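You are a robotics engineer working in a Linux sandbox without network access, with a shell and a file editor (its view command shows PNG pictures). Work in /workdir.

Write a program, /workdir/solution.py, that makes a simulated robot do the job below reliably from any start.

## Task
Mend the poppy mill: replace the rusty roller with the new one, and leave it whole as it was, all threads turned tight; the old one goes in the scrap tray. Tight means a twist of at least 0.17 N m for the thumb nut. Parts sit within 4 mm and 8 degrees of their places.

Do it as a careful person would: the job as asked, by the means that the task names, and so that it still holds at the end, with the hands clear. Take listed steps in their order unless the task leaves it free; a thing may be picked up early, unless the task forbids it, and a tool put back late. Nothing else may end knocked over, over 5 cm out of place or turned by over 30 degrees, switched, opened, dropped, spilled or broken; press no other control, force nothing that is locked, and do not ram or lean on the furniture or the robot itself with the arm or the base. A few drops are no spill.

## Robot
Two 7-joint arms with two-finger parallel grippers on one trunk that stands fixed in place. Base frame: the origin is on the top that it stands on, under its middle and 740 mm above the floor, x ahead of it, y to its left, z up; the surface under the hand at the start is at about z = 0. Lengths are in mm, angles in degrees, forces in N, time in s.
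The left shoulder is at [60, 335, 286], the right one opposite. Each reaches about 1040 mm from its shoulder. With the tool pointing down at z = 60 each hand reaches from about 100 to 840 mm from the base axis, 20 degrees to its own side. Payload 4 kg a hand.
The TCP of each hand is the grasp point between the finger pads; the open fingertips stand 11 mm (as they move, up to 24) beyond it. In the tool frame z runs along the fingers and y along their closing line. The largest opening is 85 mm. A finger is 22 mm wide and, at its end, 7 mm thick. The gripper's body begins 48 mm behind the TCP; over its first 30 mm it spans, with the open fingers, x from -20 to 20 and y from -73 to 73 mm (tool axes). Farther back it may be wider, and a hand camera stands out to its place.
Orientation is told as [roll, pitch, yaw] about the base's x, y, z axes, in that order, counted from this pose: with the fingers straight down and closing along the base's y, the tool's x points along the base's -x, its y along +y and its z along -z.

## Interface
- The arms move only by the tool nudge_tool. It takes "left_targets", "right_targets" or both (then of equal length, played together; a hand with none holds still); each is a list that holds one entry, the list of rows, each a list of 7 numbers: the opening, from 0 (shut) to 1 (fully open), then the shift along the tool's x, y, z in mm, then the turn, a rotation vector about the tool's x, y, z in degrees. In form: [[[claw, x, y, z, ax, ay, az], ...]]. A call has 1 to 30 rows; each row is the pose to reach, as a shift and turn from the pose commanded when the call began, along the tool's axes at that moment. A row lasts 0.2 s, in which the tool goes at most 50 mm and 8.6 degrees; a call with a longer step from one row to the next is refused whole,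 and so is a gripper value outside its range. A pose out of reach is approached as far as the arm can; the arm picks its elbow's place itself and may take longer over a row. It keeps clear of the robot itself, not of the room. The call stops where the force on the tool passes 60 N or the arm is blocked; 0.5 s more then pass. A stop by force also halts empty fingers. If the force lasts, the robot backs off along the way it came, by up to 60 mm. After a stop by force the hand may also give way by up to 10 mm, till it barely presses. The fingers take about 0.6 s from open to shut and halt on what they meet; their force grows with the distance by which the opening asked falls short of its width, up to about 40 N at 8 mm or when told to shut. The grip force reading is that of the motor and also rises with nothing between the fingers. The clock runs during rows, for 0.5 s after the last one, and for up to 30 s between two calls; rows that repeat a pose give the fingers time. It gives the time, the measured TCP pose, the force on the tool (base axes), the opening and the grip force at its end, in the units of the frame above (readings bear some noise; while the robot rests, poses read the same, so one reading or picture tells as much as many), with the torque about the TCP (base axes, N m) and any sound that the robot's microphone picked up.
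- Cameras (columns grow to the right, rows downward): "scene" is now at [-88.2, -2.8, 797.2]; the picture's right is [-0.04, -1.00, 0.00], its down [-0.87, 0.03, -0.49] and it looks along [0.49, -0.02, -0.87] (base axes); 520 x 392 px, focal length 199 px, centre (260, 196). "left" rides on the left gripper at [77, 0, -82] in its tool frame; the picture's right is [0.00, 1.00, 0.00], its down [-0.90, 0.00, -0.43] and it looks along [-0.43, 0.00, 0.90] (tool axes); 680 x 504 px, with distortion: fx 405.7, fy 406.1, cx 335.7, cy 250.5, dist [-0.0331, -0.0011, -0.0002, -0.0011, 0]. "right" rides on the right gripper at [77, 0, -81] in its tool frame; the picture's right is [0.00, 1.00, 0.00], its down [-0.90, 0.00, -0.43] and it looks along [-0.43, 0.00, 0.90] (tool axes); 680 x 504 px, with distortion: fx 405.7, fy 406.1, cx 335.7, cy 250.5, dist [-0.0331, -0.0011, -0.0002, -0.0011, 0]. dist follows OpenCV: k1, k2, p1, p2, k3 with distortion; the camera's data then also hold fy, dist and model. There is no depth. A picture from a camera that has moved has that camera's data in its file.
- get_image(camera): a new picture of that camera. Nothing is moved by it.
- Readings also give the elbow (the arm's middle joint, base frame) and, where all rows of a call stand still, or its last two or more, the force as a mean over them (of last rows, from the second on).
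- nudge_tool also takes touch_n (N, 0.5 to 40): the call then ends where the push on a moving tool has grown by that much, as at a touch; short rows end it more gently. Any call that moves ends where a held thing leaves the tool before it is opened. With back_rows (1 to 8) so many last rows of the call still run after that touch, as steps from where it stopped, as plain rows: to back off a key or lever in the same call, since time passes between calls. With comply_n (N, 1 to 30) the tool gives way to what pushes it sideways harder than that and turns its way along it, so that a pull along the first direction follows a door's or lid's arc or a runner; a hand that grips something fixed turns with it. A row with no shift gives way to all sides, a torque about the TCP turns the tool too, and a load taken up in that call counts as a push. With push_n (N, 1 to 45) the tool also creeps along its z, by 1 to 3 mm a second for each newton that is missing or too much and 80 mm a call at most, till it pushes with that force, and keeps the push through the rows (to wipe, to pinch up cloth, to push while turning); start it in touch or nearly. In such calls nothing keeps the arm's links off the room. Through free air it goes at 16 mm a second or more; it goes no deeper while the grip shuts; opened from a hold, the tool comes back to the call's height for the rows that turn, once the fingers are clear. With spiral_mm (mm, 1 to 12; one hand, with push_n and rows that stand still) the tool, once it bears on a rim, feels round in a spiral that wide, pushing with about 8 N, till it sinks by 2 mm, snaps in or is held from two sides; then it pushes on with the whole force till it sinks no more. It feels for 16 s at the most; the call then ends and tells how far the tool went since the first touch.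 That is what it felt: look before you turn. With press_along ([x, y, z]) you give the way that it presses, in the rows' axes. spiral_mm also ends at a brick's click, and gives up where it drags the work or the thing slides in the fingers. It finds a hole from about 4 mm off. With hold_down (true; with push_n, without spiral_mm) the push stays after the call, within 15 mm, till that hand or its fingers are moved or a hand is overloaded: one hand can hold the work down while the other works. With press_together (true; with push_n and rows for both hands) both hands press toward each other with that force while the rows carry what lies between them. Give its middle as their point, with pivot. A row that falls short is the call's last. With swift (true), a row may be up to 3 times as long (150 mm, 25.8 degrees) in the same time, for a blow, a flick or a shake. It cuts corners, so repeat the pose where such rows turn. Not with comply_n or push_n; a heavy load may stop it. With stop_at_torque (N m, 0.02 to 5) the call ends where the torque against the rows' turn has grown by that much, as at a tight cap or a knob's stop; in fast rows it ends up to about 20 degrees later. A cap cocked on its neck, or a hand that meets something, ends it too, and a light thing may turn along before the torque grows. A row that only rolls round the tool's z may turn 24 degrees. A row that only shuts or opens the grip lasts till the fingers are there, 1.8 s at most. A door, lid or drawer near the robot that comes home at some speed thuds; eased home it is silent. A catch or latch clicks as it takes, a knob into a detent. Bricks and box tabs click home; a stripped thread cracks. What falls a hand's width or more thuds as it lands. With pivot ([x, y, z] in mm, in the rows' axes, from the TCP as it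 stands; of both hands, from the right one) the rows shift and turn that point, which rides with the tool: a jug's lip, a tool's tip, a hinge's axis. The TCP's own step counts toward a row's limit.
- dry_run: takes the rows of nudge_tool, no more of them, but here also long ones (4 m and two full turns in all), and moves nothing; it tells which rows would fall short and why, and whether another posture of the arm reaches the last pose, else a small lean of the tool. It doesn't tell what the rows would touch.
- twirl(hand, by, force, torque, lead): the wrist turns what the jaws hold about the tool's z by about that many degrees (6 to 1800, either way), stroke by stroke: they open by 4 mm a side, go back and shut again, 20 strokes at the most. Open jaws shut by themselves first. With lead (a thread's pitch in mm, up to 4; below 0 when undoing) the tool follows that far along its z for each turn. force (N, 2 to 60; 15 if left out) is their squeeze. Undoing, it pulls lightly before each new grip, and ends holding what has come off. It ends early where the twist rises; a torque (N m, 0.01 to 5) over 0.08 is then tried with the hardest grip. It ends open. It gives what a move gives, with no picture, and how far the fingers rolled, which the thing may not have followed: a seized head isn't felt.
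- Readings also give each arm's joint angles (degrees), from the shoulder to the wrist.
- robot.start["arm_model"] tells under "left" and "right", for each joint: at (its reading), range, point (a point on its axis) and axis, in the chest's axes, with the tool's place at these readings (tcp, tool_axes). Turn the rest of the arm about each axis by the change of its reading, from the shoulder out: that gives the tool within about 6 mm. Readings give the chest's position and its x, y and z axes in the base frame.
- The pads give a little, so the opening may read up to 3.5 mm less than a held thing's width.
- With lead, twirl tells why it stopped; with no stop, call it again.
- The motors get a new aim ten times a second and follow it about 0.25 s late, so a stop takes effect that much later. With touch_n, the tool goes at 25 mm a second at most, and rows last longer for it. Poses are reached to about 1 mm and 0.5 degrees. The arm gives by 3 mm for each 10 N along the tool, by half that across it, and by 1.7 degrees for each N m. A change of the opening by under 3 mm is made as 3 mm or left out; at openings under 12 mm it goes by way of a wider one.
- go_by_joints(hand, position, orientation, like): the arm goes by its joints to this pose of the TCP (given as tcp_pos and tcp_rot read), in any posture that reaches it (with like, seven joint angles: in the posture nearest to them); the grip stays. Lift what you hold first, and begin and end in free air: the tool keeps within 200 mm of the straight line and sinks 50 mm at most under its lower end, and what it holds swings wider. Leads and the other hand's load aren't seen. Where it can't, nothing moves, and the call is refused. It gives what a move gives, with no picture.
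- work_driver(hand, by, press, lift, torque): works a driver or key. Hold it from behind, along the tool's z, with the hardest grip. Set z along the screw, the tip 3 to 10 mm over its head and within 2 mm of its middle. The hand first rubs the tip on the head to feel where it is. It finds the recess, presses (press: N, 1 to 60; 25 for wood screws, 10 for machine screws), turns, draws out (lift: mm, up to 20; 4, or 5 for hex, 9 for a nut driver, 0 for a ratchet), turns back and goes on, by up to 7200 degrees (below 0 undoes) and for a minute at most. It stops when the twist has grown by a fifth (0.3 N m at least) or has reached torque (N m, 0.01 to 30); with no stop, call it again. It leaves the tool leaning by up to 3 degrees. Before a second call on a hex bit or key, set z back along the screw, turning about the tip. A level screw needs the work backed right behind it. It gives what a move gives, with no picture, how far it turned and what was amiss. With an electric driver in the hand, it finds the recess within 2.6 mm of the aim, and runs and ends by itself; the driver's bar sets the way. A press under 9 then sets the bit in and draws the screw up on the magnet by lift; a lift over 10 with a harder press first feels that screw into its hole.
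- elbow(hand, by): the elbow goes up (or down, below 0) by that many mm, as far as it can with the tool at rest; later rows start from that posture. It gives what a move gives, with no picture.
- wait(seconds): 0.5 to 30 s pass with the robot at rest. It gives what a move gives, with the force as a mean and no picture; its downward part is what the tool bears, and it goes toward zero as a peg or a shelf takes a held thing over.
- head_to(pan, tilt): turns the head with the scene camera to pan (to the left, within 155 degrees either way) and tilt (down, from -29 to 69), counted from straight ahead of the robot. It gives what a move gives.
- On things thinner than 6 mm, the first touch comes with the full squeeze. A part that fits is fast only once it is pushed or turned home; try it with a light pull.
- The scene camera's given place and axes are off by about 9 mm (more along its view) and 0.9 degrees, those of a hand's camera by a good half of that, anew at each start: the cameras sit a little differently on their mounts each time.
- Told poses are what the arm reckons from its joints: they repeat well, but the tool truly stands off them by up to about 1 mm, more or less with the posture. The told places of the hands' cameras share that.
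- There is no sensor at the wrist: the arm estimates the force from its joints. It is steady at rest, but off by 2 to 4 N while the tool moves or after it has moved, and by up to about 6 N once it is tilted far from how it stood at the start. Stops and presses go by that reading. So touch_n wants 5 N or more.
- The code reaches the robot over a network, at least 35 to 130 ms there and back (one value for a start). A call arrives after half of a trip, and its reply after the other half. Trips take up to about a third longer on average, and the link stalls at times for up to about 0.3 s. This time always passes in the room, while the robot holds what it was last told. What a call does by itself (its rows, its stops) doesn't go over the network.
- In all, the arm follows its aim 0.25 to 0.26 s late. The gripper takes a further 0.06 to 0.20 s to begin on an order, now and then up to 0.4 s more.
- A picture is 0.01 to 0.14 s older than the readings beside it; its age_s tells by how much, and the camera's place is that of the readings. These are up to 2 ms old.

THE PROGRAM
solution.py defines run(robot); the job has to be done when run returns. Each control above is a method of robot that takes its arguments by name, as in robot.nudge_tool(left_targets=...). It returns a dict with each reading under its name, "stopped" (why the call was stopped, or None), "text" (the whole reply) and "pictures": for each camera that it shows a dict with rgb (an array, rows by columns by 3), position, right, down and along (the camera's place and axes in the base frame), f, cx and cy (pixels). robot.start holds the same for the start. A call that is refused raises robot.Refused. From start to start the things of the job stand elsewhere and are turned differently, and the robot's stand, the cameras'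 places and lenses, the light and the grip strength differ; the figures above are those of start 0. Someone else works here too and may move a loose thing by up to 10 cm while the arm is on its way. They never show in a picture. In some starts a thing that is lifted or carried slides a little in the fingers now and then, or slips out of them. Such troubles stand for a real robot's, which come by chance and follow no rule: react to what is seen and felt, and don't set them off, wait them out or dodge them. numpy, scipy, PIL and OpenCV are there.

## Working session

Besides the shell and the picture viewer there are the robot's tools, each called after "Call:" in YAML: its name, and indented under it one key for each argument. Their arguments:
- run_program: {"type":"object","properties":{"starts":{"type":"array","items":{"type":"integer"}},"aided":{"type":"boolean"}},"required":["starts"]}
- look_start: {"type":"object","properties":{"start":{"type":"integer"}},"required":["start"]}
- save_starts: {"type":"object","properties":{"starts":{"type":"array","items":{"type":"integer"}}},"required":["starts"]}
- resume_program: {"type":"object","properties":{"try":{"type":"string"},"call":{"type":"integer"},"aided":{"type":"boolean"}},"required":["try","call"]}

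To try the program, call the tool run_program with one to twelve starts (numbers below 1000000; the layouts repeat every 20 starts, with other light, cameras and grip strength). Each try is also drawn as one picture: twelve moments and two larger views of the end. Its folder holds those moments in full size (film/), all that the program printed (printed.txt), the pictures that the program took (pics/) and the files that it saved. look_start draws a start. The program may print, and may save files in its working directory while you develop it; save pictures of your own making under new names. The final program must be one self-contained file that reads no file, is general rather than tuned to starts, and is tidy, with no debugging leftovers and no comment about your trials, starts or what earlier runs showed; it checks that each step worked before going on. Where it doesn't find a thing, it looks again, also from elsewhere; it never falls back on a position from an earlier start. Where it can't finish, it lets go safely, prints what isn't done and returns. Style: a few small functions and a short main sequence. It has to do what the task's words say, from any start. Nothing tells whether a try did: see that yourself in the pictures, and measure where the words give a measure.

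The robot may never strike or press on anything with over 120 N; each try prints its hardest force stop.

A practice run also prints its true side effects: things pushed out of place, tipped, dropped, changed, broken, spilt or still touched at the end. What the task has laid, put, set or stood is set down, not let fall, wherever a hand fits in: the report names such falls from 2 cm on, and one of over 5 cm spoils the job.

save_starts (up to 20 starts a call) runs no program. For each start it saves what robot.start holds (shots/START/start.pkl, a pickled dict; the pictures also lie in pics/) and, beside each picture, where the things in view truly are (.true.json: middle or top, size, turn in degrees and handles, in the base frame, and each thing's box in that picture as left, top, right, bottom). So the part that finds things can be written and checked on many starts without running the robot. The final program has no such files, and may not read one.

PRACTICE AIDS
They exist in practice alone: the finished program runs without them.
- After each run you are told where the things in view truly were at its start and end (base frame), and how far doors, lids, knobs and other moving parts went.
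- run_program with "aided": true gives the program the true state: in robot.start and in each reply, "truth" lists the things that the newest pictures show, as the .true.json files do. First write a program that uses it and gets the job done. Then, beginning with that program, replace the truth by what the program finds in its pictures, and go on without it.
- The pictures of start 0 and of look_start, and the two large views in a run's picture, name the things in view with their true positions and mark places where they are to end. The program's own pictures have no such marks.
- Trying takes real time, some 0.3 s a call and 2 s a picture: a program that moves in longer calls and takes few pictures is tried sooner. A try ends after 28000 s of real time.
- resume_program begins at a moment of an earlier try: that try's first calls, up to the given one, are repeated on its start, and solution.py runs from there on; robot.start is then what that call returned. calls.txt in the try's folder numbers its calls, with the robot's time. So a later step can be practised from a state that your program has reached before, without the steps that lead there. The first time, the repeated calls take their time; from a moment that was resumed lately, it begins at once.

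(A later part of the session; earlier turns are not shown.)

Call:
run_program:
  starts: [200,201,202,203,204,205,206,207,210,212,214,218]
  aided: true

```text
start 200: the program ran to its end; ended at 364 s after 176 calls; force stops 0; side effects: mill nut1 on the floor; picture: runs/010_start200/film.png
truly, at the start (base frame, mm): poppy mill stand middle [306.0, 30.0, 66.0], turned -111.0 degrees; crank roller middle [315.0, 3.0, 64.0], turned -111.0 degrees; roller middle [374.0, 235.0, 31.0], turned -101.0 degrees; bearing bridge middle [306.0, 30.0, 94.0], turned -111.0 degrees; poppy hopper middle [306.0, 30.0, 141.0], turned -111.0 degrees; thumb nut middle [321.0, 69.0, 114.0], turned -111.0 degrees; thumb nut middle [292.0, -8.0, 114.0], turned -111.0 degrees; rusty roller middle [290.0, 37.0, 76.0], turned -111.0 degrees; scrap tray top [303.0, -277.0, 18.0], turned -90.0 degrees; poppy mill leaflet middle [585.0, -50.0, 133.0], turned -90.0 degrees; scrap tray middle [303.0, -277.0, 25.0], turned -90.0 degrees; poppy mill board middle [301.0, -12.0, 17.0], turned -90.0 degrees
truly, at the end (base frame, mm): poppy mill stand middle [307.0, 29.0, 66.0], turned -110.0 degrees; crank roller middle [317.0, 2.0, 64.0], turned -110.0 degrees; roller middle [371.0, 235.0, 31.0], turned -101.0 degrees; bearing bridge middle [307.0, 29.0, 94.0], turned -110.0 degrees; poppy hopper middle [414.0, -259.0, 58.0], turned -90.0 degrees; thumb nut middle [321.0, 68.0, 114.0], turned -110.0 degrees; rusty roller middle [290.0, 35.0, 76.0], turned -110.0 degrees; scrap tray top [303.0, -277.0, 18.0], turned -90.0 degrees; scrap tray middle [303.0, -277.0, 25.0], turned -90.0 degrees
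The thumb nut: the fingers missed it
The thumb nut: the thumb nut is not where it was
The thumb nut: the thumb nut is not where it was
The thumb nut: the thumb nut is not to be found
The thumb nut: the thumb nut is not to be found
The thumb nut: the thumb nut is not where it was
Stopped: too many mishaps with the thumb nut. Not done: park the thumb nut, park the thumb nut, park the bridge, scrap the rusty roller, install the new roller, install the bridge, install the thumb nut, install the thumb nut, install the hopper.

start 201: the program ran to its end; ended at 541 s after 266 calls; force stops 0; side effects: none; picture: runs/010_start201/film.png
truly, at the start (base frame, mm): poppy mill stand middle [337.0, -49.0, 66.0], turned -61.0 degrees; crank roller middle [364.0, -60.0, 64.0], turned -61.0 degrees; roller middle [343.0, 277.0, 31.0], turned -52.0 degrees; bearing bridge middle [337.0, -49.0, 94.0], turned -61.0 degrees; poppy hopper middle [337.0, -49.0, 141.0], turned -61.0 degrees; thumb nut middle [317.0, -13.0, 114.0], turned -61.0 degrees; thumb nut middle [357.0, -85.0, 114.0], turned -61.0 degrees; rusty roller middle [322.0, -58.0, 76.0], turned -61.0 degrees; scrap tray top [322.0, -303.0, 18.0], turned -90.0 degrees; poppy mill leaflet middle [609.0, 97.0, 133.0], turned -91.0 degrees; poppy mill board middle [320.0, -38.0, 17.0], turned -90.0 degrees; scrap tray middle [322.0, -303.0, 25.0], turned -90.0 degrees
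truly, at the end (base frame, mm): poppy mill stand middle [338.0, -50.0, 66.0], turned -61.0 degrees; crank roller middle [365.0, -61.0, 64.0], turned -61.0 degrees; roller middle [341.0, 275.0, 31.0], turned -52.0 degrees; bearing bridge middle [394.0, 145.0, 26.0], turned -90.0 degrees; poppy hopper middle [434.0, -286.0, 58.0], turned -90.0 degrees; thumb nut middle [433.0, 64.0, 23.0], turned -111.0 degrees; thumb nut middle [223.0, 66.0, 23.0], turned -116.0 degrees; rusty roller middle [322.0, -58.0, 76.0], turned -61.0 degrees; scrap tray top [323.0, -303.0, 18.0], turned -90.0 degrees; scrap tray middle [323.0, -303.0, 25.0], turned -90.0 degrees
The rusty roller: the fingers met something on the way down
The rusty roller: the fingers met something on the way down
The rusty roller: the fingers met something on the way down
The rusty roller: the fingers met something on the way down
The rusty roller: the fingers met something on the way down
The rusty roller: the fingers met something on the way down
Stopped: too many mishaps with the rusty roller. Not done: scrap the rusty roller, install the new roller, install the bridge, install the thumb nut, install the thumb nut, install the hopper.

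start 202: the program ran to its end; ended at 530 s after 259 calls; force stops 0; side effects: none; picture: runs/010_start202/film.png
truly, at the start (base frame, mm): poppy mill stand middle [281.0, -37.0, 66.0], turned -57.0 degrees; crank roller middle [308.0, -46.0, 64.0], turned -57.0 degrees; roller middle [309.0, 189.0, 31.0], turned 95.0 degrees; bearing bridge middle [281.0, -37.0, 94.0], turned -57.0 degrees; poppy hopper middle [281.0, -37.0, 141.0], turned -57.0 degrees; thumb nut middle [259.0, -3.0, 114.0], turned -57.0 degrees; thumb nut middle [304.0, -71.0, 114.0], turned -57.0 degrees; rusty roller middle [266.0, -47.0, 76.0], turned -57.0 degrees; scrap tray top [337.0, -330.0, 18.0], turned -90.0 degrees; scrap tray middle [337.0, -330.0, 25.0], turned -90.0 degrees; poppy mill leaflet middle [621.0, -86.0, 133.0], turned -90.0 degrees; poppy mill board middle [339.0, -65.0, 17.0], turned -90.0 degrees
truly, at the end (base frame, mm): poppy mill stand middle [282.0, -38.0, 66.0], turned -57.0 degrees; crank roller middle [309.0, -47.0, 64.0], turned -57.0 degrees; roller middle [306.0, 188.0, 31.0], turned 95.0 degrees; bearing bridge middle [451.0, 28.0, 26.0], turned -90.0 degrees; poppy hopper middle [451.0, -332.0, 58.0], turned -90.0 degrees; thumb nut middle [410.0, -192.0, 23.0], turned -45.0 degrees; thumb nut middle [341.0, -191.0, 23.0], turned -50.0 degrees; rusty roller middle [268.0, -48.0, 76.0], turned -57.0 degrees; scrap tray top [337.0, -330.0, 18.0], turned -90.0 degrees; scrap tray middle [337.0, -330.0, 25.0], turned -90.0 degrees
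The thumb nut: the thumb nut is not where it was
The thumb nut: the thumb nut is not where it was
The thumb nut: the thumb nut is not where it was
The thumb nut: the thumb nut is not where it was
The rusty roller: the fingers met something on the way down
The rusty roller: the fingers met something on the way down
The rusty roller: the fingers met something on the way down
The rusty roller: the fingers met something on the way down
The rusty roller: the fingers met something on the way down
The rusty roller: the fingers met something on the way down
Stopped: too many mishaps with the rusty roller. Not done: scrap the rusty roller, install the new roller, install the bridge, install the thumb nut, install the thumb nut, install the hopper.

start 203: the program ran to its end; ended at 535 s after 270 calls; force stops 0; side effects: none; picture: runs/010_start203/film.png
truly, at the start (base frame, mm): poppy mill stand middle [335.0, -67.0, 66.0], turned -69.0 degrees; crank roller middle [360.0, -81.0, 64.0], turned -69.0 degrees; roller middle [394.0, 252.0, 31.0], turned -107.0 degrees; bearing bridge middle [335.0, -67.0, 94.0], turned -69.0 degrees; poppy hopper middle [335.0, -67.0, 141.0], turned -69.0 degrees; thumb nut middle [321.0, -28.0, 114.0], turned -69.0 degrees; rusty roller middle [319.0, -73.0, 76.0], turned -69.0 degrees; scrap tray top [330.0, -279.0, 18.0], turned -91.0 degrees; scrap tray middle [330.0, -279.0, 25.0], turned -91.0 degrees; poppy mill leaflet middle [635.0, 0.0, 133.0], turned -90.0 degrees; poppy mill board middle [334.0, -14.0, 17.0], turned -91.0 degrees
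truly, at the end (base frame, mm): poppy mill stand middle [337.0, -68.0, 66.0], turned -70.0 degrees; crank roller middle [361.0, -83.0, 64.0], turned -70.0 degrees; roller middle [397.0, 251.0, 31.0], turned -107.0 degrees; bearing bridge middle [441.0, 116.0, 26.0], turned -91.0 degrees; poppy hopper middle [442.0, -254.0, 58.0], turned -91.0 degrees; thumb nut middle [239.0, 60.0, 23.0], turned -2.0 degrees; rusty roller middle [320.0, -74.0, 76.0], turned -70.0 degrees; scrap tray top [330.0, -279.0, 18.0], turned -91.0 degrees; scrap tray middle [330.0, -279.0, 25.0], turned -91.0 degrees
The thumb nut: the right arm was held up
The rusty roller: the fingers met something on the way down
The rusty roller: the fingers met something on the way down
The rusty roller: the fingers met something on the way down
The rusty roller: the fingers met something on the way down
The rusty roller: the fingers met something on the way down
The rusty roller: the fingers met something on the way down
Stopped: too many mishaps with the rusty roller. Not done: scrap the rusty roller, install the new roller, install the bridge, install the thumb nut, install the thumb nut, install the hopper.

start 204: the program ran to its end; ended at 555 s after 270 calls; force stops 0; side effects: none; picture: runs/010_start204/film.png
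truly, at the start (base frame, mm): poppy mill stand middle [376.0, -76.0, 66.0], turned -100.0 degrees; crank roller middle [389.0, -101.0, 64.0], turned -100.0 degrees; roller middle [365.0, 290.0, 31.0], turned -138.0 degrees; bearing bridge middle [376.0, -76.0, 94.0], turned -100.0 degrees; poppy hopper middle [376.0, -76.0, 141.0], turned -100.0 degrees; thumb nut middle [368.0, -116.0, 114.0], turned -100.0 degrees; rusty roller middle [358.0, -73.0, 76.0], turned -100.0 degrees; scrap tray top [354.0, -296.0, 18.0], turned -90.0 degrees; poppy mill leaflet middle [635.0, 0.0, 133.0], turned -90.0 degrees; scrap tray middle [354.0, -296.0, 25.0], turned -90.0 degrees; poppy mill board middle [354.0, -31.0, 17.0], turned -90.0 degrees
truly, at the end (base frame, mm): poppy mill stand middle [375.0, -77.0, 66.0], turned -100.0 degrees; crank roller middle [389.0, -102.0, 64.0], turned -100.0 degrees; roller middle [367.0, 288.0, 31.0], turned -138.0 degrees; bearing bridge middle [437.0, 111.0, 26.0], turned -90.0 degrees; poppy hopper middle [465.0, -299.0, 58.0], turned -91.0 degrees; thumb nut middle [257.0, 64.0, 23.0], turned 48.0 degrees; thumb nut middle [247.0, -7.0, 23.0], turned -24.0 degrees; rusty roller middle [359.0, -74.0, 76.0], turned -100.0 degrees; scrap tray top [354.0, -297.0, 18.0], turned -90.0 degrees; scrap tray middle [354.0, -297.0, 25.0], turned -90.0 degrees
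The thumb nut: it found no way there; nothing moved
The rusty roller: the fingers met something on the way down
The rusty roller: the fingers met something on the way down
The rusty roller: the fingers met something on the way down
The rusty roller: the fingers met something on the way down
The rusty roller: the fingers met something on the way down
The rusty roller: the fingers met something on the way down
Stopped: too many mishaps with the rusty roller. Not done: scrap the rusty roller, install the new roller, install the bridge, install the thumb nut, install the thumb nut, install the hopper.

start 205: the program ran to its end; ended at 559 s after 263 calls; force stops 0; side effects: none; picture: runs/010_start205/film.png
truly, at the start (base frame, mm): poppy mill stand middle [378.0, 24.0, 66.0], turned -84.0 degrees; crank roller middle [398.0, 3.0, 64.0], turned -84.0 degrees; roller middle [256.0, 202.0, 31.0], turned 77.0 degrees; bearing bridge middle [378.0, 24.0, 94.0], turned -84.0 degrees; poppy hopper middle [378.0, 24.0, 141.0], turned -84.0 degrees; thumb nut middle [374.0, 64.0, 114.0], turned -84.0 degrees; thumb nut middle [382.0, -17.0, 114.0], turned -84.0 degrees; rusty roller middle [360.0, 22.0, 76.0], turned -84.0 degrees; scrap tray top [301.0, -226.0, 18.0], turned -91.0 degrees; scrap tray middle [301.0, -226.0, 25.0], turned -91.0 degrees; poppy mill leaflet middle [585.0, 50.0, 133.0], turned -90.0 degrees; poppy mill board middle [304.0, 39.0, 17.0], turned -91.0 degrees
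truly, at the end (base frame, mm): poppy mill stand middle [378.0, 23.0, 66.0], turned -83.0 degrees; crank roller middle [399.0, 3.0, 64.0], turned -83.0 degrees; roller middle [259.0, 201.0, 31.0], turned 77.0 degrees; bearing bridge middle [216.0, 53.0, 26.0], turned -91.0 degrees; poppy hopper middle [411.0, -211.0, 58.0], turned -91.0 degrees; thumb nut middle [195.0, -41.0, 23.0], turned -22.0 degrees; thumb nut middle [243.0, -89.0, 23.0], turned -15.0 degrees; rusty roller middle [361.0, 21.0, 76.0], turned -83.0 degrees; scrap tray top [302.0, -227.0, 18.0], turned -91.0 degrees; scrap tray middle [302.0, -227.0, 25.0], turned -91.0 degrees
The rusty roller: the fingers met something on the way down
The rusty roller: the fingers met something on the way down
The rusty roller: the fingers met something on the way down
The rusty roller: the fingers met something on the way down
The rusty roller: the fingers met something on the way down
The rusty roller: the fingers met something on the way down
Stopped: too many mishaps with the rusty roller. Not done: scrap the rusty roller, install the new roller, install the bridge, install the thumb nut, install the thumb nut, install the hopper.

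start 206: the program ran to its end; ended at 577 s after 263 calls; force stops 0; side effects: none; picture: runs/010_start206/film.png
truly, at the start (base frame, mm): poppy mill stand middle [277.0, -53.0, 66.0], turned -108.0 degrees; crank roller middle [287.0, -80.0, 64.0], turned -108.0 degrees; roller middle [321.0, 251.0, 31.0], turned 170.0 degrees; bearing bridge middle [277.0, -53.0, 94.0], turned -108.0 degrees; poppy hopper middle [277.0, -53.0, 141.0], turned -108.0 degrees; thumb nut middle [265.0, -92.0, 114.0], turned -108.0 degrees; rusty roller middle [260.0, -47.0, 76.0], turned -108.0 degrees; scrap tray top [331.0, -344.0, 18.0], turned -91.0 degrees; poppy mill leaflet middle [624.0, -83.0, 133.0], turned -89.0 degrees; scrap tray middle [331.0, -344.0, 25.0], turned -91.0 degrees; poppy mill board middle [334.0, -79.0, 17.0], turned -91.0 degrees
truly, at the end (base frame, mm): poppy mill stand middle [277.0, -55.0, 66.0], turned -108.0 degrees; crank roller middle [287.0, -81.0, 64.0], turned -108.0 degrees; roller middle [321.0, 248.0, 31.0], turned 170.0 degrees; bearing bridge middle [446.0, -98.0, 26.0], turned -91.0 degrees; poppy hopper middle [443.0, -338.0, 58.0], turned -91.0 degrees; thumb nut middle [443.0, -209.0, 23.0], turned 115.0 degrees; thumb nut middle [375.0, -207.0, 23.0], turned -104.0 degrees; rusty roller middle [261.0, -49.0, 76.0], turned -108.0 degrees; scrap tray top [331.0, -344.0, 18.0], turned -91.0 degrees; scrap tray middle [331.0, -344.0, 25.0], turned -91.0 degrees
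The rusty roller: the fingers met something on the way down
The rusty roller: the fingers met something on the way down
The rusty roller: the fingers met something on the way down
The rusty roller: the fingers met something on the way down
The rusty roller: the fingers met something on the way down
The rusty roller: the fingers met something on the way down
Stopped: too many mishaps with the rusty roller. Not done: scrap the rusty roller, install the new roller, install the bridge, install the thumb nut, install the thumb nut, install the hopper.

start 207: the program ran to its end; ended at 401 s after 174 calls; force stops 0; side effects: none; picture: runs/010_start207/film.png
truly, at the start (base frame, mm): poppy mill stand middle [266.0, 10.0, 66.0], turned -106.0 degrees; crank roller middle [277.0, -17.0, 64.0], turned -106.0 degrees; roller middle [414.0, 249.0, 31.0], turned -54.0 degrees; bearing bridge middle [266.0, 10.0, 94.0], turned -106.0 degrees; poppy hopper middle [266.0, 10.0, 141.0], turned -106.0 degrees; rusty roller middle [249.0, 14.0, 76.0], turned -106.0 degrees; scrap tray top [337.0, -296.0, 18.0], turned -89.0 degrees; poppy mill leaflet middle [633.0, 8.0, 133.0], turned -90.0 degrees; scrap tray middle [337.0, -296.0, 25.0], turned -89.0 degrees; poppy mill board middle [334.0, -31.0, 17.0], turned -89.0 degrees
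truly, at the end (base frame, mm): poppy mill stand middle [266.0, 8.0, 66.0], turned -106.0 degrees; crank roller middle [277.0, -18.0, 64.0], turned -106.0 degrees; roller middle [412.0, 248.0, 31.0], turned -54.0 degrees; bearing bridge middle [266.0, 8.0, 94.0], turned -107.0 degrees; poppy hopper middle [448.0, -278.0, 58.0], turned -90.0 degrees; thumb nut middle [370.0, -147.0, 23.0], turned -105.0 degrees; thumb nut middle [295.0, -161.0, 23.0], turned -105.0 degrees; rusty roller middle [249.0, 14.0, 76.0], turned -106.0 degrees; scrap tray top [337.0, -296.0, 18.0], turned -89.0 degrees; scrap tray middle [337.0, -296.0, 25.0], turned -89.0 degrees
The thumb nut: the thumb nut is not where it was
The thumb nut: the thumb nut is not where it was
The thumb nut: the thumb nut is not where it was
The thumb nut: the thumb nut is not where it was
The thumb nut: the thumb nut is not where it was
The thumb nut: the thumb nut is not where it was
Stopped: too many mishaps with the thumb nut. Not done: park the thumb nut, park the bridge, scrap the rusty roller, install the new roller, install the bridge, install the thumb nut, install the thumb nut, install the hopper.

start 210: the program ran to its end; ended at 548 s after 267 calls; force stops 0; side effects: none; picture: runs/010_start210/film.png
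truly, at the start (base frame, mm): poppy mill stand middle [397.0, -30.0, 66.0], turned -63.0 degrees; crank roller middle [423.0, -42.0, 64.0], turned -63.0 degrees; roller middle [429.0, 136.0, 31.0], turned -170.0 degrees; bearing bridge middle [397.0, -30.0, 94.0], turned -63.0 degrees; poppy hopper middle [397.0, -30.0, 141.0], turned -63.0 degrees; thumb nut middle [378.0, 7.0, 114.0], turned -63.0 degrees; thumb nut middle [415.0, -66.0, 114.0], turned -63.0 degrees; rusty roller middle [381.0, -38.0, 76.0], turned -63.0 degrees; scrap tray top [313.0, -351.0, 18.0], turned -94.0 degrees; scrap tray middle [313.0, -351.0, 25.0], turned -94.0 degrees; poppy mill leaflet middle [635.0, -100.0, 133.0], turned -90.0 degrees; poppy mill board middle [331.0, -86.0, 17.0], turned -94.0 degrees
truly, at the end (base frame, mm): poppy mill stand middle [398.0, -30.0, 66.0], turned -63.0 degrees; crank roller middle [424.0, -42.0, 64.0], turned -63.0 degrees; roller middle [430.0, 133.0, 31.0], turned -170.0 degrees; bearing bridge middle [232.0, -95.0, 26.0], turned -94.0 degrees; poppy hopper middle [425.0, -350.0, 58.0], turned -95.0 degrees; thumb nut middle [394.0, -207.0, 23.0], turned -174.0 degrees; thumb nut middle [325.0, -202.0, 23.0], turned -47.0 degrees; rusty roller middle [381.0, -39.0, 76.0], turned -63.0 degrees; scrap tray top [313.0, -351.0, 18.0], turned -94.0 degrees; scrap tray middle [313.0, -351.0, 25.0], turned -94.0 degrees
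The rusty roller: the fingers met something on the way down
The rusty roller: the fingers met something on the way down
The rusty roller: the fingers met something on the way down
The rusty roller: the fingers met something on the way down
The rusty roller: the fingers met something on the way down
The rusty roller: the fingers met something on the way down
Stopped: too many mishaps with the rusty roller. Not done: scrap the rusty roller, install the new roller, install the bridge, install the thumb nut, install the thumb nut, install the hopper.

start 212: the program ran to its end; ended at 485 s after 218 calls; force stops 0; side effects: none; picture: runs/010_start212/film.png
truly, at the start (base frame, mm): poppy mill stand middle [275.0, -22.0, 66.0], turned -44.0 degrees; crank roller middle [303.0, -25.0, 64.0], turned -44.0 degrees; roller middle [350.0, 319.0, 31.0], turned 110.0 degrees; bearing bridge middle [275.0, -22.0, 94.0], turned -44.0 degrees; poppy hopper middle [275.0, -22.0, 141.0], turned -44.0 degrees; thumb nut middle [245.0, 6.0, 114.0], turned -44.0 degrees; thumb nut middle [304.0, -51.0, 114.0], turned -44.0 degrees; rusty roller middle [263.0, -35.0, 76.0], turned -44.0 degrees; scrap tray top [310.0, -215.0, 18.0], turned -90.0 degrees; scrap tray middle [310.0, -215.0, 25.0], turned -90.0 degrees; poppy mill leaflet middle [585.0, 50.0, 133.0], turned -90.0 degrees; poppy mill board middle [310.0, 50.0, 17.0], turned -90.0 degrees
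truly, at the end (base frame, mm): poppy mill stand middle [314.0, 15.0, 66.0], turned -81.0 degrees; crank roller middle [334.0, -5.0, 64.0], turned -81.0 degrees; roller middle [348.0, 318.0, 31.0], turned 110.0 degrees; bearing bridge middle [314.0, 15.0, 94.0], turned -81.0 degrees; poppy hopper middle [421.0, -188.0, 58.0], turned -90.0 degrees; thumb nut middle [376.0, 83.0, 23.0], turned -105.0 degrees; thumb nut middle [423.0, 30.0, 23.0], turned -104.0 degrees; rusty roller middle [297.0, 13.0, 76.0], turned -81.0 degrees; scrap tray top [310.0, -215.0, 18.0], turned -90.0 degrees; poppy mill board middle [310.0, 50.0, 17.0], turned -90.0 degrees; poppy mill leaflet middle [585.0, 50.0, 133.0], turned -90.0 degrees; scrap tray middle [310.0, -215.0, 25.0], turned -90.0 degrees
The thumb nut: it found no way there; nothing moved
The thumb nut: something is in the way
The thumb nut: something is in the way
The thumb nut: something is in the way
The thumb nut: something is in the way
The thumb nut: something is in the way
Stopped: too many mishaps with the thumb nut. Not done: park the thumb nut, park the bridge, scrap the rusty roller, install the new roller, install the bridge, install the thumb nut, install the thumb nut, install the hopper.
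The right arm could not withdraw: the right arm fell short

start 214: the program ran to its end; ended at 514 s after 259 calls; force stops 0; side effects: none; picture: runs/010_start214/film.png
truly, at the start (base frame, mm): poppy mill stand middle [365.0, -59.0, 66.0], turned -59.0 degrees; crank roller middle [392.0, -69.0, 64.0], turned -59.0 degrees; roller middle [337.0, 202.0, 33.0], turned -93.0 degrees; bearing bridge middle [365.0, -59.0, 94.0], turned -59.0 degrees; poppy hopper middle [365.0, -59.0, 141.0], turned -59.0 degrees; thumb nut middle [344.0, -24.0, 114.0], turned -59.0 degrees; thumb nut middle [386.0, -94.0, 114.0], turned -59.0 degrees; rusty roller middle [350.0, -68.0, 76.0], turned -59.0 degrees; scrap tray top [310.0, -297.0, 18.0], turned -93.0 degrees; scrap tray middle [310.0, -297.0, 25.0], turned -93.0 degrees; poppy mill board middle [324.0, -32.0, 17.0], turned -93.0 degrees; poppy mill leaflet middle [635.0, -50.0, 133.0], turned -90.0 degrees
truly, at the end (base frame, mm): poppy mill stand middle [365.0, -60.0, 66.0], turned -59.0 degrees; crank roller middle [392.0, -70.0, 64.0], turned -59.0 degrees; roller middle [337.0, 202.0, 33.0], turned -93.0 degrees; bearing bridge middle [254.0, 126.0, 26.0], turned -93.0 degrees; poppy hopper middle [422.0, -295.0, 58.0], turned -93.0 degrees; thumb nut middle [220.0, 38.0, 23.0], turned 7.0 degrees; thumb nut middle [213.0, -77.0, 23.0], turned 14.0 degrees; rusty roller middle [350.0, -69.0, 76.0], turned -59.0 degrees; scrap tray top [310.0, -297.0, 18.0], turned -93.0 degrees; scrap tray middle [310.0, -297.0, 25.0], turned -93.0 degrees
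The rusty roller: the fingers met something on the way down
The rusty roller: the fingers met something on the way down
The rusty roller: the fingers met something on the way down
The rusty roller: the fingers met something on the way down
The rusty roller: the fingers met something on the way down
The rusty roller: the fingers met something on the way down
Stopped: too many mishaps with the rusty roller. Not done: scrap the rusty roller, install the new roller, install the bridge, install the thumb nut, install the thumb nut, install the hopper.

start 218: the program ran to its end; ended at 527 s after 265 calls; force stops 0; side effects: none; picture: runs/010_start218/film.png
truly, at the start (base frame, mm): poppy mill stand middle [338.0, -148.0, 66.0], turned -63.0 degrees; crank roller middle [364.0, -160.0, 64.0], turned -63.0 degrees; roller middle [322.0, 220.0, 31.0], turned -180.0 degrees; bearing bridge middle [338.0, -148.0, 94.0], turned -63.0 degrees; poppy hopper middle [338.0, -148.0, 141.0], turned -63.0 degrees; thumb nut middle [319.0, -111.0, 114.0], turned -63.0 degrees; thumb nut middle [357.0, -184.0, 114.0], turned -63.0 degrees; rusty roller middle [322.0, -156.0, 76.0], turned -63.0 degrees; scrap tray top [287.0, -339.0, 18.0], turned -90.0 degrees; poppy mill leaflet middle [577.0, -102.0, 133.0], turned -90.0 degrees; scrap tray middle [287.0, -339.0, 25.0], turned -90.0 degrees; poppy mill board middle [288.0, -74.0, 17.0], turned -90.0 degrees
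truly, at the end (base frame, mm): poppy mill stand middle [337.0, -149.0, 66.0], turned -63.0 degrees; crank roller middle [363.0, -161.0, 64.0], turned -63.0 degrees; roller middle [322.0, 220.0, 31.0], turned -180.0 degrees; bearing bridge middle [180.0, 61.0, 26.0], turned -90.0 degrees; poppy hopper middle [397.0, -342.0, 58.0], turned -90.0 degrees; thumb nut middle [250.0, -19.0, 23.0], turned 14.0 degrees; thumb nut middle [189.0, -50.0, 23.0], turned -114.0 degrees; rusty roller middle [321.0, -158.0, 76.0], turned -63.0 degrees; scrap tray top [287.0, -339.0, 18.0], turned -90.0 degrees; scrap tray middle [287.0, -339.0, 25.0], turned -90.0 degrees
The rusty roller: the fingers met something on the way down
The rusty roller: the fingers met something on the way down
The rusty roller: the fingers met something on the way down
The rusty roller: the fingers met something on the way down
The rusty roller: the fingers met something on the way down
The rusty roller: the fingers met something on the way down
Stopped: too many mishaps with the rusty roller. Not done: scrap the rusty roller, install the new roller, install the bridge, install the thumb nut, install the thumb nut, install the hopper.
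```

```bash
cd /workdir; ls; ls runs | tail -30; wc -l src/*.py; cat build.sh
```

```text
build.sh
cal.txt
dev
lg.sh
mk.sh
mont.py
mounts.pkl
pics
pk.py
runs
shots
solution.py
src
start0
t_bias.py
t_cal.py
t_dim.py
t_loc.py
t_park.py
t_scene.py
t_show.py
tab.py
vis.py
007_start18
007_start2
008_start0
008_start15
008_start2
008_start7
009_start103
009_start104
009_start105
009_start106
009_start108
009_start109
009_start110
009_start111
009_start112
009_start113
009_start116
009_start117
010_start200
010_start201
010_start202
010_start203
010_start204
010_start205
010_start206
010_start207
010_start210
010_start212
010_start214
010_start218
   57 src/a_head.py
   98 src/b_shape.py
   25 src/c_models.py
  214 src/d_vision.py
  125 src/e_arm.py
  356 src/f_job.py
  875 total
#!/bin/bash
cd /workdir; cat src/[a-f]_*.py > solution.py
for f in "$@"; do cat dev/$f.py >> solution.py; done
python3 -c "import ast;ast.parse(open('solution.py').read())"; wc -l solution.py
```

```bash
cd /workdir; cat src/a_head.py src/b_shape.py src/c_models.py
```

```text
"""Mend the poppy mill: take it apart, swap the rusty roller for the new one, and build it up again.

Things are found by fitting solid models to the edges in the hand cameras' pictures.
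A pose is a 4 x 4 matrix in the base frame (mm). A hand's z points back along its fingers and
its y along their closing line; a part's z points up and its x along its length.
"""
from dataclasses import dataclass, replace

import cv2
import numpy as np
from numpy.linalg import inv, norm
from scipy.optimize import least_squares
from scipy.spatial import ConvexHull
from scipy.spatial.transform import Rotation


class Trouble(Exception):
    """A step did not work."""


# ---------------------------------------------------------------- poses

def frame(x=0.0, y=0.0, z=0.0, yaw=0.0, pitch=0.0, roll=0.0):
    pose = np.eye(4)
    pose[:3, :3] = Rotation.from_euler("xyz", [roll, pitch, yaw], degrees=True).as_matrix()
    pose[:3, 3] = x, y, z
    return pose


def apply(pose, points):
    return np.asarray(points) @ pose[:3, :3].T + pose[:3, 3]


def yaw_of(pose):
    return np.degrees(np.arctan2(pose[1, 0] - pose[0, 1], pose[0, 0] + pose[1, 1]))


def wrap(angle, period=360):
    return (angle + period / 2) % period - period / 2


def raised(pose, by):
    return frame(z=by) @ pose


def at_height(pose, z):
    return raised(pose, z - pose[2, 3])


def gap(a, b):
    return norm(a[:3, 3] - b[:3, 3])


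def turn_between(a, b):
    return Rotation.from_matrix(a[:3, :3].T @ b[:3, :3]).as_rotvec(degrees=True)


# ---------------------------------------------------------------- models

YAW, PITCH = 3, 4


def box(length, width, low, high, x=0.0, y=0.0):
    return np.array([(x + i * length / 2, y + j * width / 2, z)
                     for z in (low, high) for i, j in ((1, 1), (-1, 1), (-1, -1), (1, -1))])


def oblong(length, width, z):
    return box(length, width, z, z)[:4]


def circle(radius, z, x=0.0):
    angles = np.linspace(0, 2 * np.pi, 28 if radius > 8 else 14, endpoint=False)
    return np.c_[x + radius * np.cos(angles), radius * np.sin(angles), np.full(len(angles), z)]


def drum(radius, low, high, x=0.0):
    return np.vstack([circle(radius, low, x), circle(radius, high, x)])


def lying_drum(radius, start, end):
    return drum(radius, start, end)[:, (0, 2, 1)]


def edge_samples(a, b, face, other_face):
    """Rows of point, direction and the normals of the two faces that meet in the edge a-b."""
    count = int(np.clip(norm(b - a) / 2.5, 1, 40))
    return [(a + (b - a) * (k + 0.5) / count, (b - a) / norm(b - a), face, other_face) for k in range(count)]


@dataclass(eq=False)
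class Shape:
    """Convex solids, with what it takes to see them and to hold them."""
    solids: list
    holes: tuple = ()       # outlines of the holes in its top
    colour: str = ""
    spots: tuple = ()       # points that show this colour
    needed: float = 0.45    # the share of its outline that has to be seen
    spin: int = -1          # YAW or PITCH, if it is round about that axis
    foot: float = 0         # the height of its origin when it lies on something
    grip: float = 0         # the height of the TCP over its origin when it is held
    width: float = 0        # between the fingers
    opening: float = 0      # of the fingers when they come and go

    def __post_init__(self):
        self.planes, rows = [], []
        for hull in map(ConvexHull, self.solids):
            self.planes.append(np.unique(hull.equations.round(5), axis=0))
            faces = hull.equations[:, :3]
            for i, neighbours in enumerate(hull.neighbors):
                for j in neighbours[(neighbours > i) & (faces[neighbours] @ faces[i] < 0.999)]:
                    ends = hull.points[np.intersect1d(hull.simplices[i], hull.simplices[j])]
                    rows += edge_samples(*ends, faces[i], faces[j])
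        for hole in self.holes:
            for a, b in zip(hole, np.roll(hole, 1, axis=0)):
                rows += edge_samples(a, b, (0, 0, 1), (0, 0, 0))
        self.points, self.directions, self.face, self.other_face = np.array(rows, float).transpose(1, 0, 2)
        self.radius = norm(self.points[:, :2], axis=1).max()

    def distance(self, pose, points):
        """Roughly how far each point lies outside the shape."""
        points = apply(inv(pose), points)
        return np.min([(points @ planes[:, :3].T + planes[:, 3]).max(axis=1) for planes in self.planes], axis=0)

    def hides(self, pose, points, eye, margin):
        points, eye = apply(inv(pose), points), apply(inv(pose), eye)
        hidden = np.zeros(len(points), bool)
        for planes in self.planes:
            slope = (eye - points) @ planes[:, :3].T + 1e-9
            cut = -(points @ planes[:, :3].T + planes[:, 3] - margin) / slope
            hidden |= np.where(slope < 0, cut, 0).max(axis=1) < np.where(slope > 0, cut, 1).min(axis=1)
        return hidden

    def outline(self, pose, eye):
        """The edge points, with their directions, that show from the eye."""
        sight = apply(inv(pose), eye) - self.points
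        one, other = (sight * self.face).sum(axis=1) > 0, (sight * self.other_face).sum(axis=1) > 0
        sharp = (self.face * self.other_face).sum(axis=1) < 0.85
        shown = np.flatnonzero(np.where(sharp, one | other, one ^ other))
        shown = shown[~self.hides(pose, apply(pose, self.points[shown]), eye, -0.2)]
        return self.points[shown], self.directions[shown]

    def carrying(self, parts):
        return replace(self, solids=self.solids + [apply(p.place, solid) for p in parts for solid in p.shape.solids],
                       holes=[*self.holes, *(apply(p.place, hole) for p in parts for hole in p.shape.holes)])


def gripper(opening):
    half = opening / 2
    tip = 32 - np.sqrt(57.2 ** 2 - (half - 5) ** 2)
    pad = box(22, 7, tip, tip + 40, y=half + 3.5)
    link = np.vstack([box(22, 6, tip + 12, tip + 13, y=half + 7), box(34, 42, tip + 45, 60, y=half + 20)])
    return Shape([solid * (1, side, 1) for solid in (pad, link) for side in SIDES])


SIDES = (1, -1)
BOARD_TOP, TRAY_FLOOR, STUD_X = 14, 4, 41
LEAD, THREAD = 1.0, 6.0

BOARD = Shape([box(820, 330, 0, BOARD_TOP)] + [box(12, 26, BOARD_TOP, 34, x) for x in (-194, -276)], needed=0.5)
TRAY = Shape([box(159.5, 89.5, 20, 22)], (), "grey", np.vstack([oblong(130, 60, 15), oblong(50, 60, 15)]), 0.7)
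STAND = Shape([box(140.5, 110.3, 0, 11)]
              + [box(12, width, 11, 81.5, side * STUD_X, y) for side in SIDES
                 for width, y in ((12.7, -29.6), (24.5, 0), (12.7, 29.6))]
              + [drum(3, 81, 103, side * STUD_X) for side in SIDES],
              (), "blue", np.vstack([oblong(128, 98, 12), oblong(128, 70, 12), oblong(60, 98, 12)]))
BRIDGE = Shape([box(100, 56, 14, 24)], [oblong(40, 32, 24)] + [circle(3.6, 24, side * STUD_X) for side in SIDES],
               "warm", np.vstack([oblong(80, 40, 24), oblong(50, 20, 24)]), 0.6, grip=32, width=56, opening=72)
NUT = Shape([drum(12.3, 6.7, 17)], [circle(3, 17)], needed=0.5, spin=YAW, grip=30, width=24.5, opening=38)
HOPPER = Shape([box(104, 58, 76, 87), np.vstack([oblong(46, 38, 33), oblong(103, 57, 76)]), box(46, 38, 9, 33)],
               [oblong(98, 52, 87)], "blue", np.vstack([oblong(101, 20, 87), oblong(60, 55, 87)]), 0.55,
               grip=83, width=58, opening=85)
STEEL_ROLLER = Shape([lying_drum(16.9, -19.8, 19.8), lying_drum(4.9, -49, 49),
                      lying_drum(9.8, 49, 58.7), lying_drum(9.8, -58.7, -49)],
                     (), "grey", [(0, y, 0) for y in (-54, -35, -12, -4, 4, 12, 35, 54)], 0.4,
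                     spin=PITCH, foot=17, grip=31, width=40, opening=50)
RUSTY_ROLLER = replace(STEEL_ROLLER, colour="rust")
HAND_BODY = Shape([box(60, 100, 55, 110), box(60, 50, 66, 110, -78)])
```

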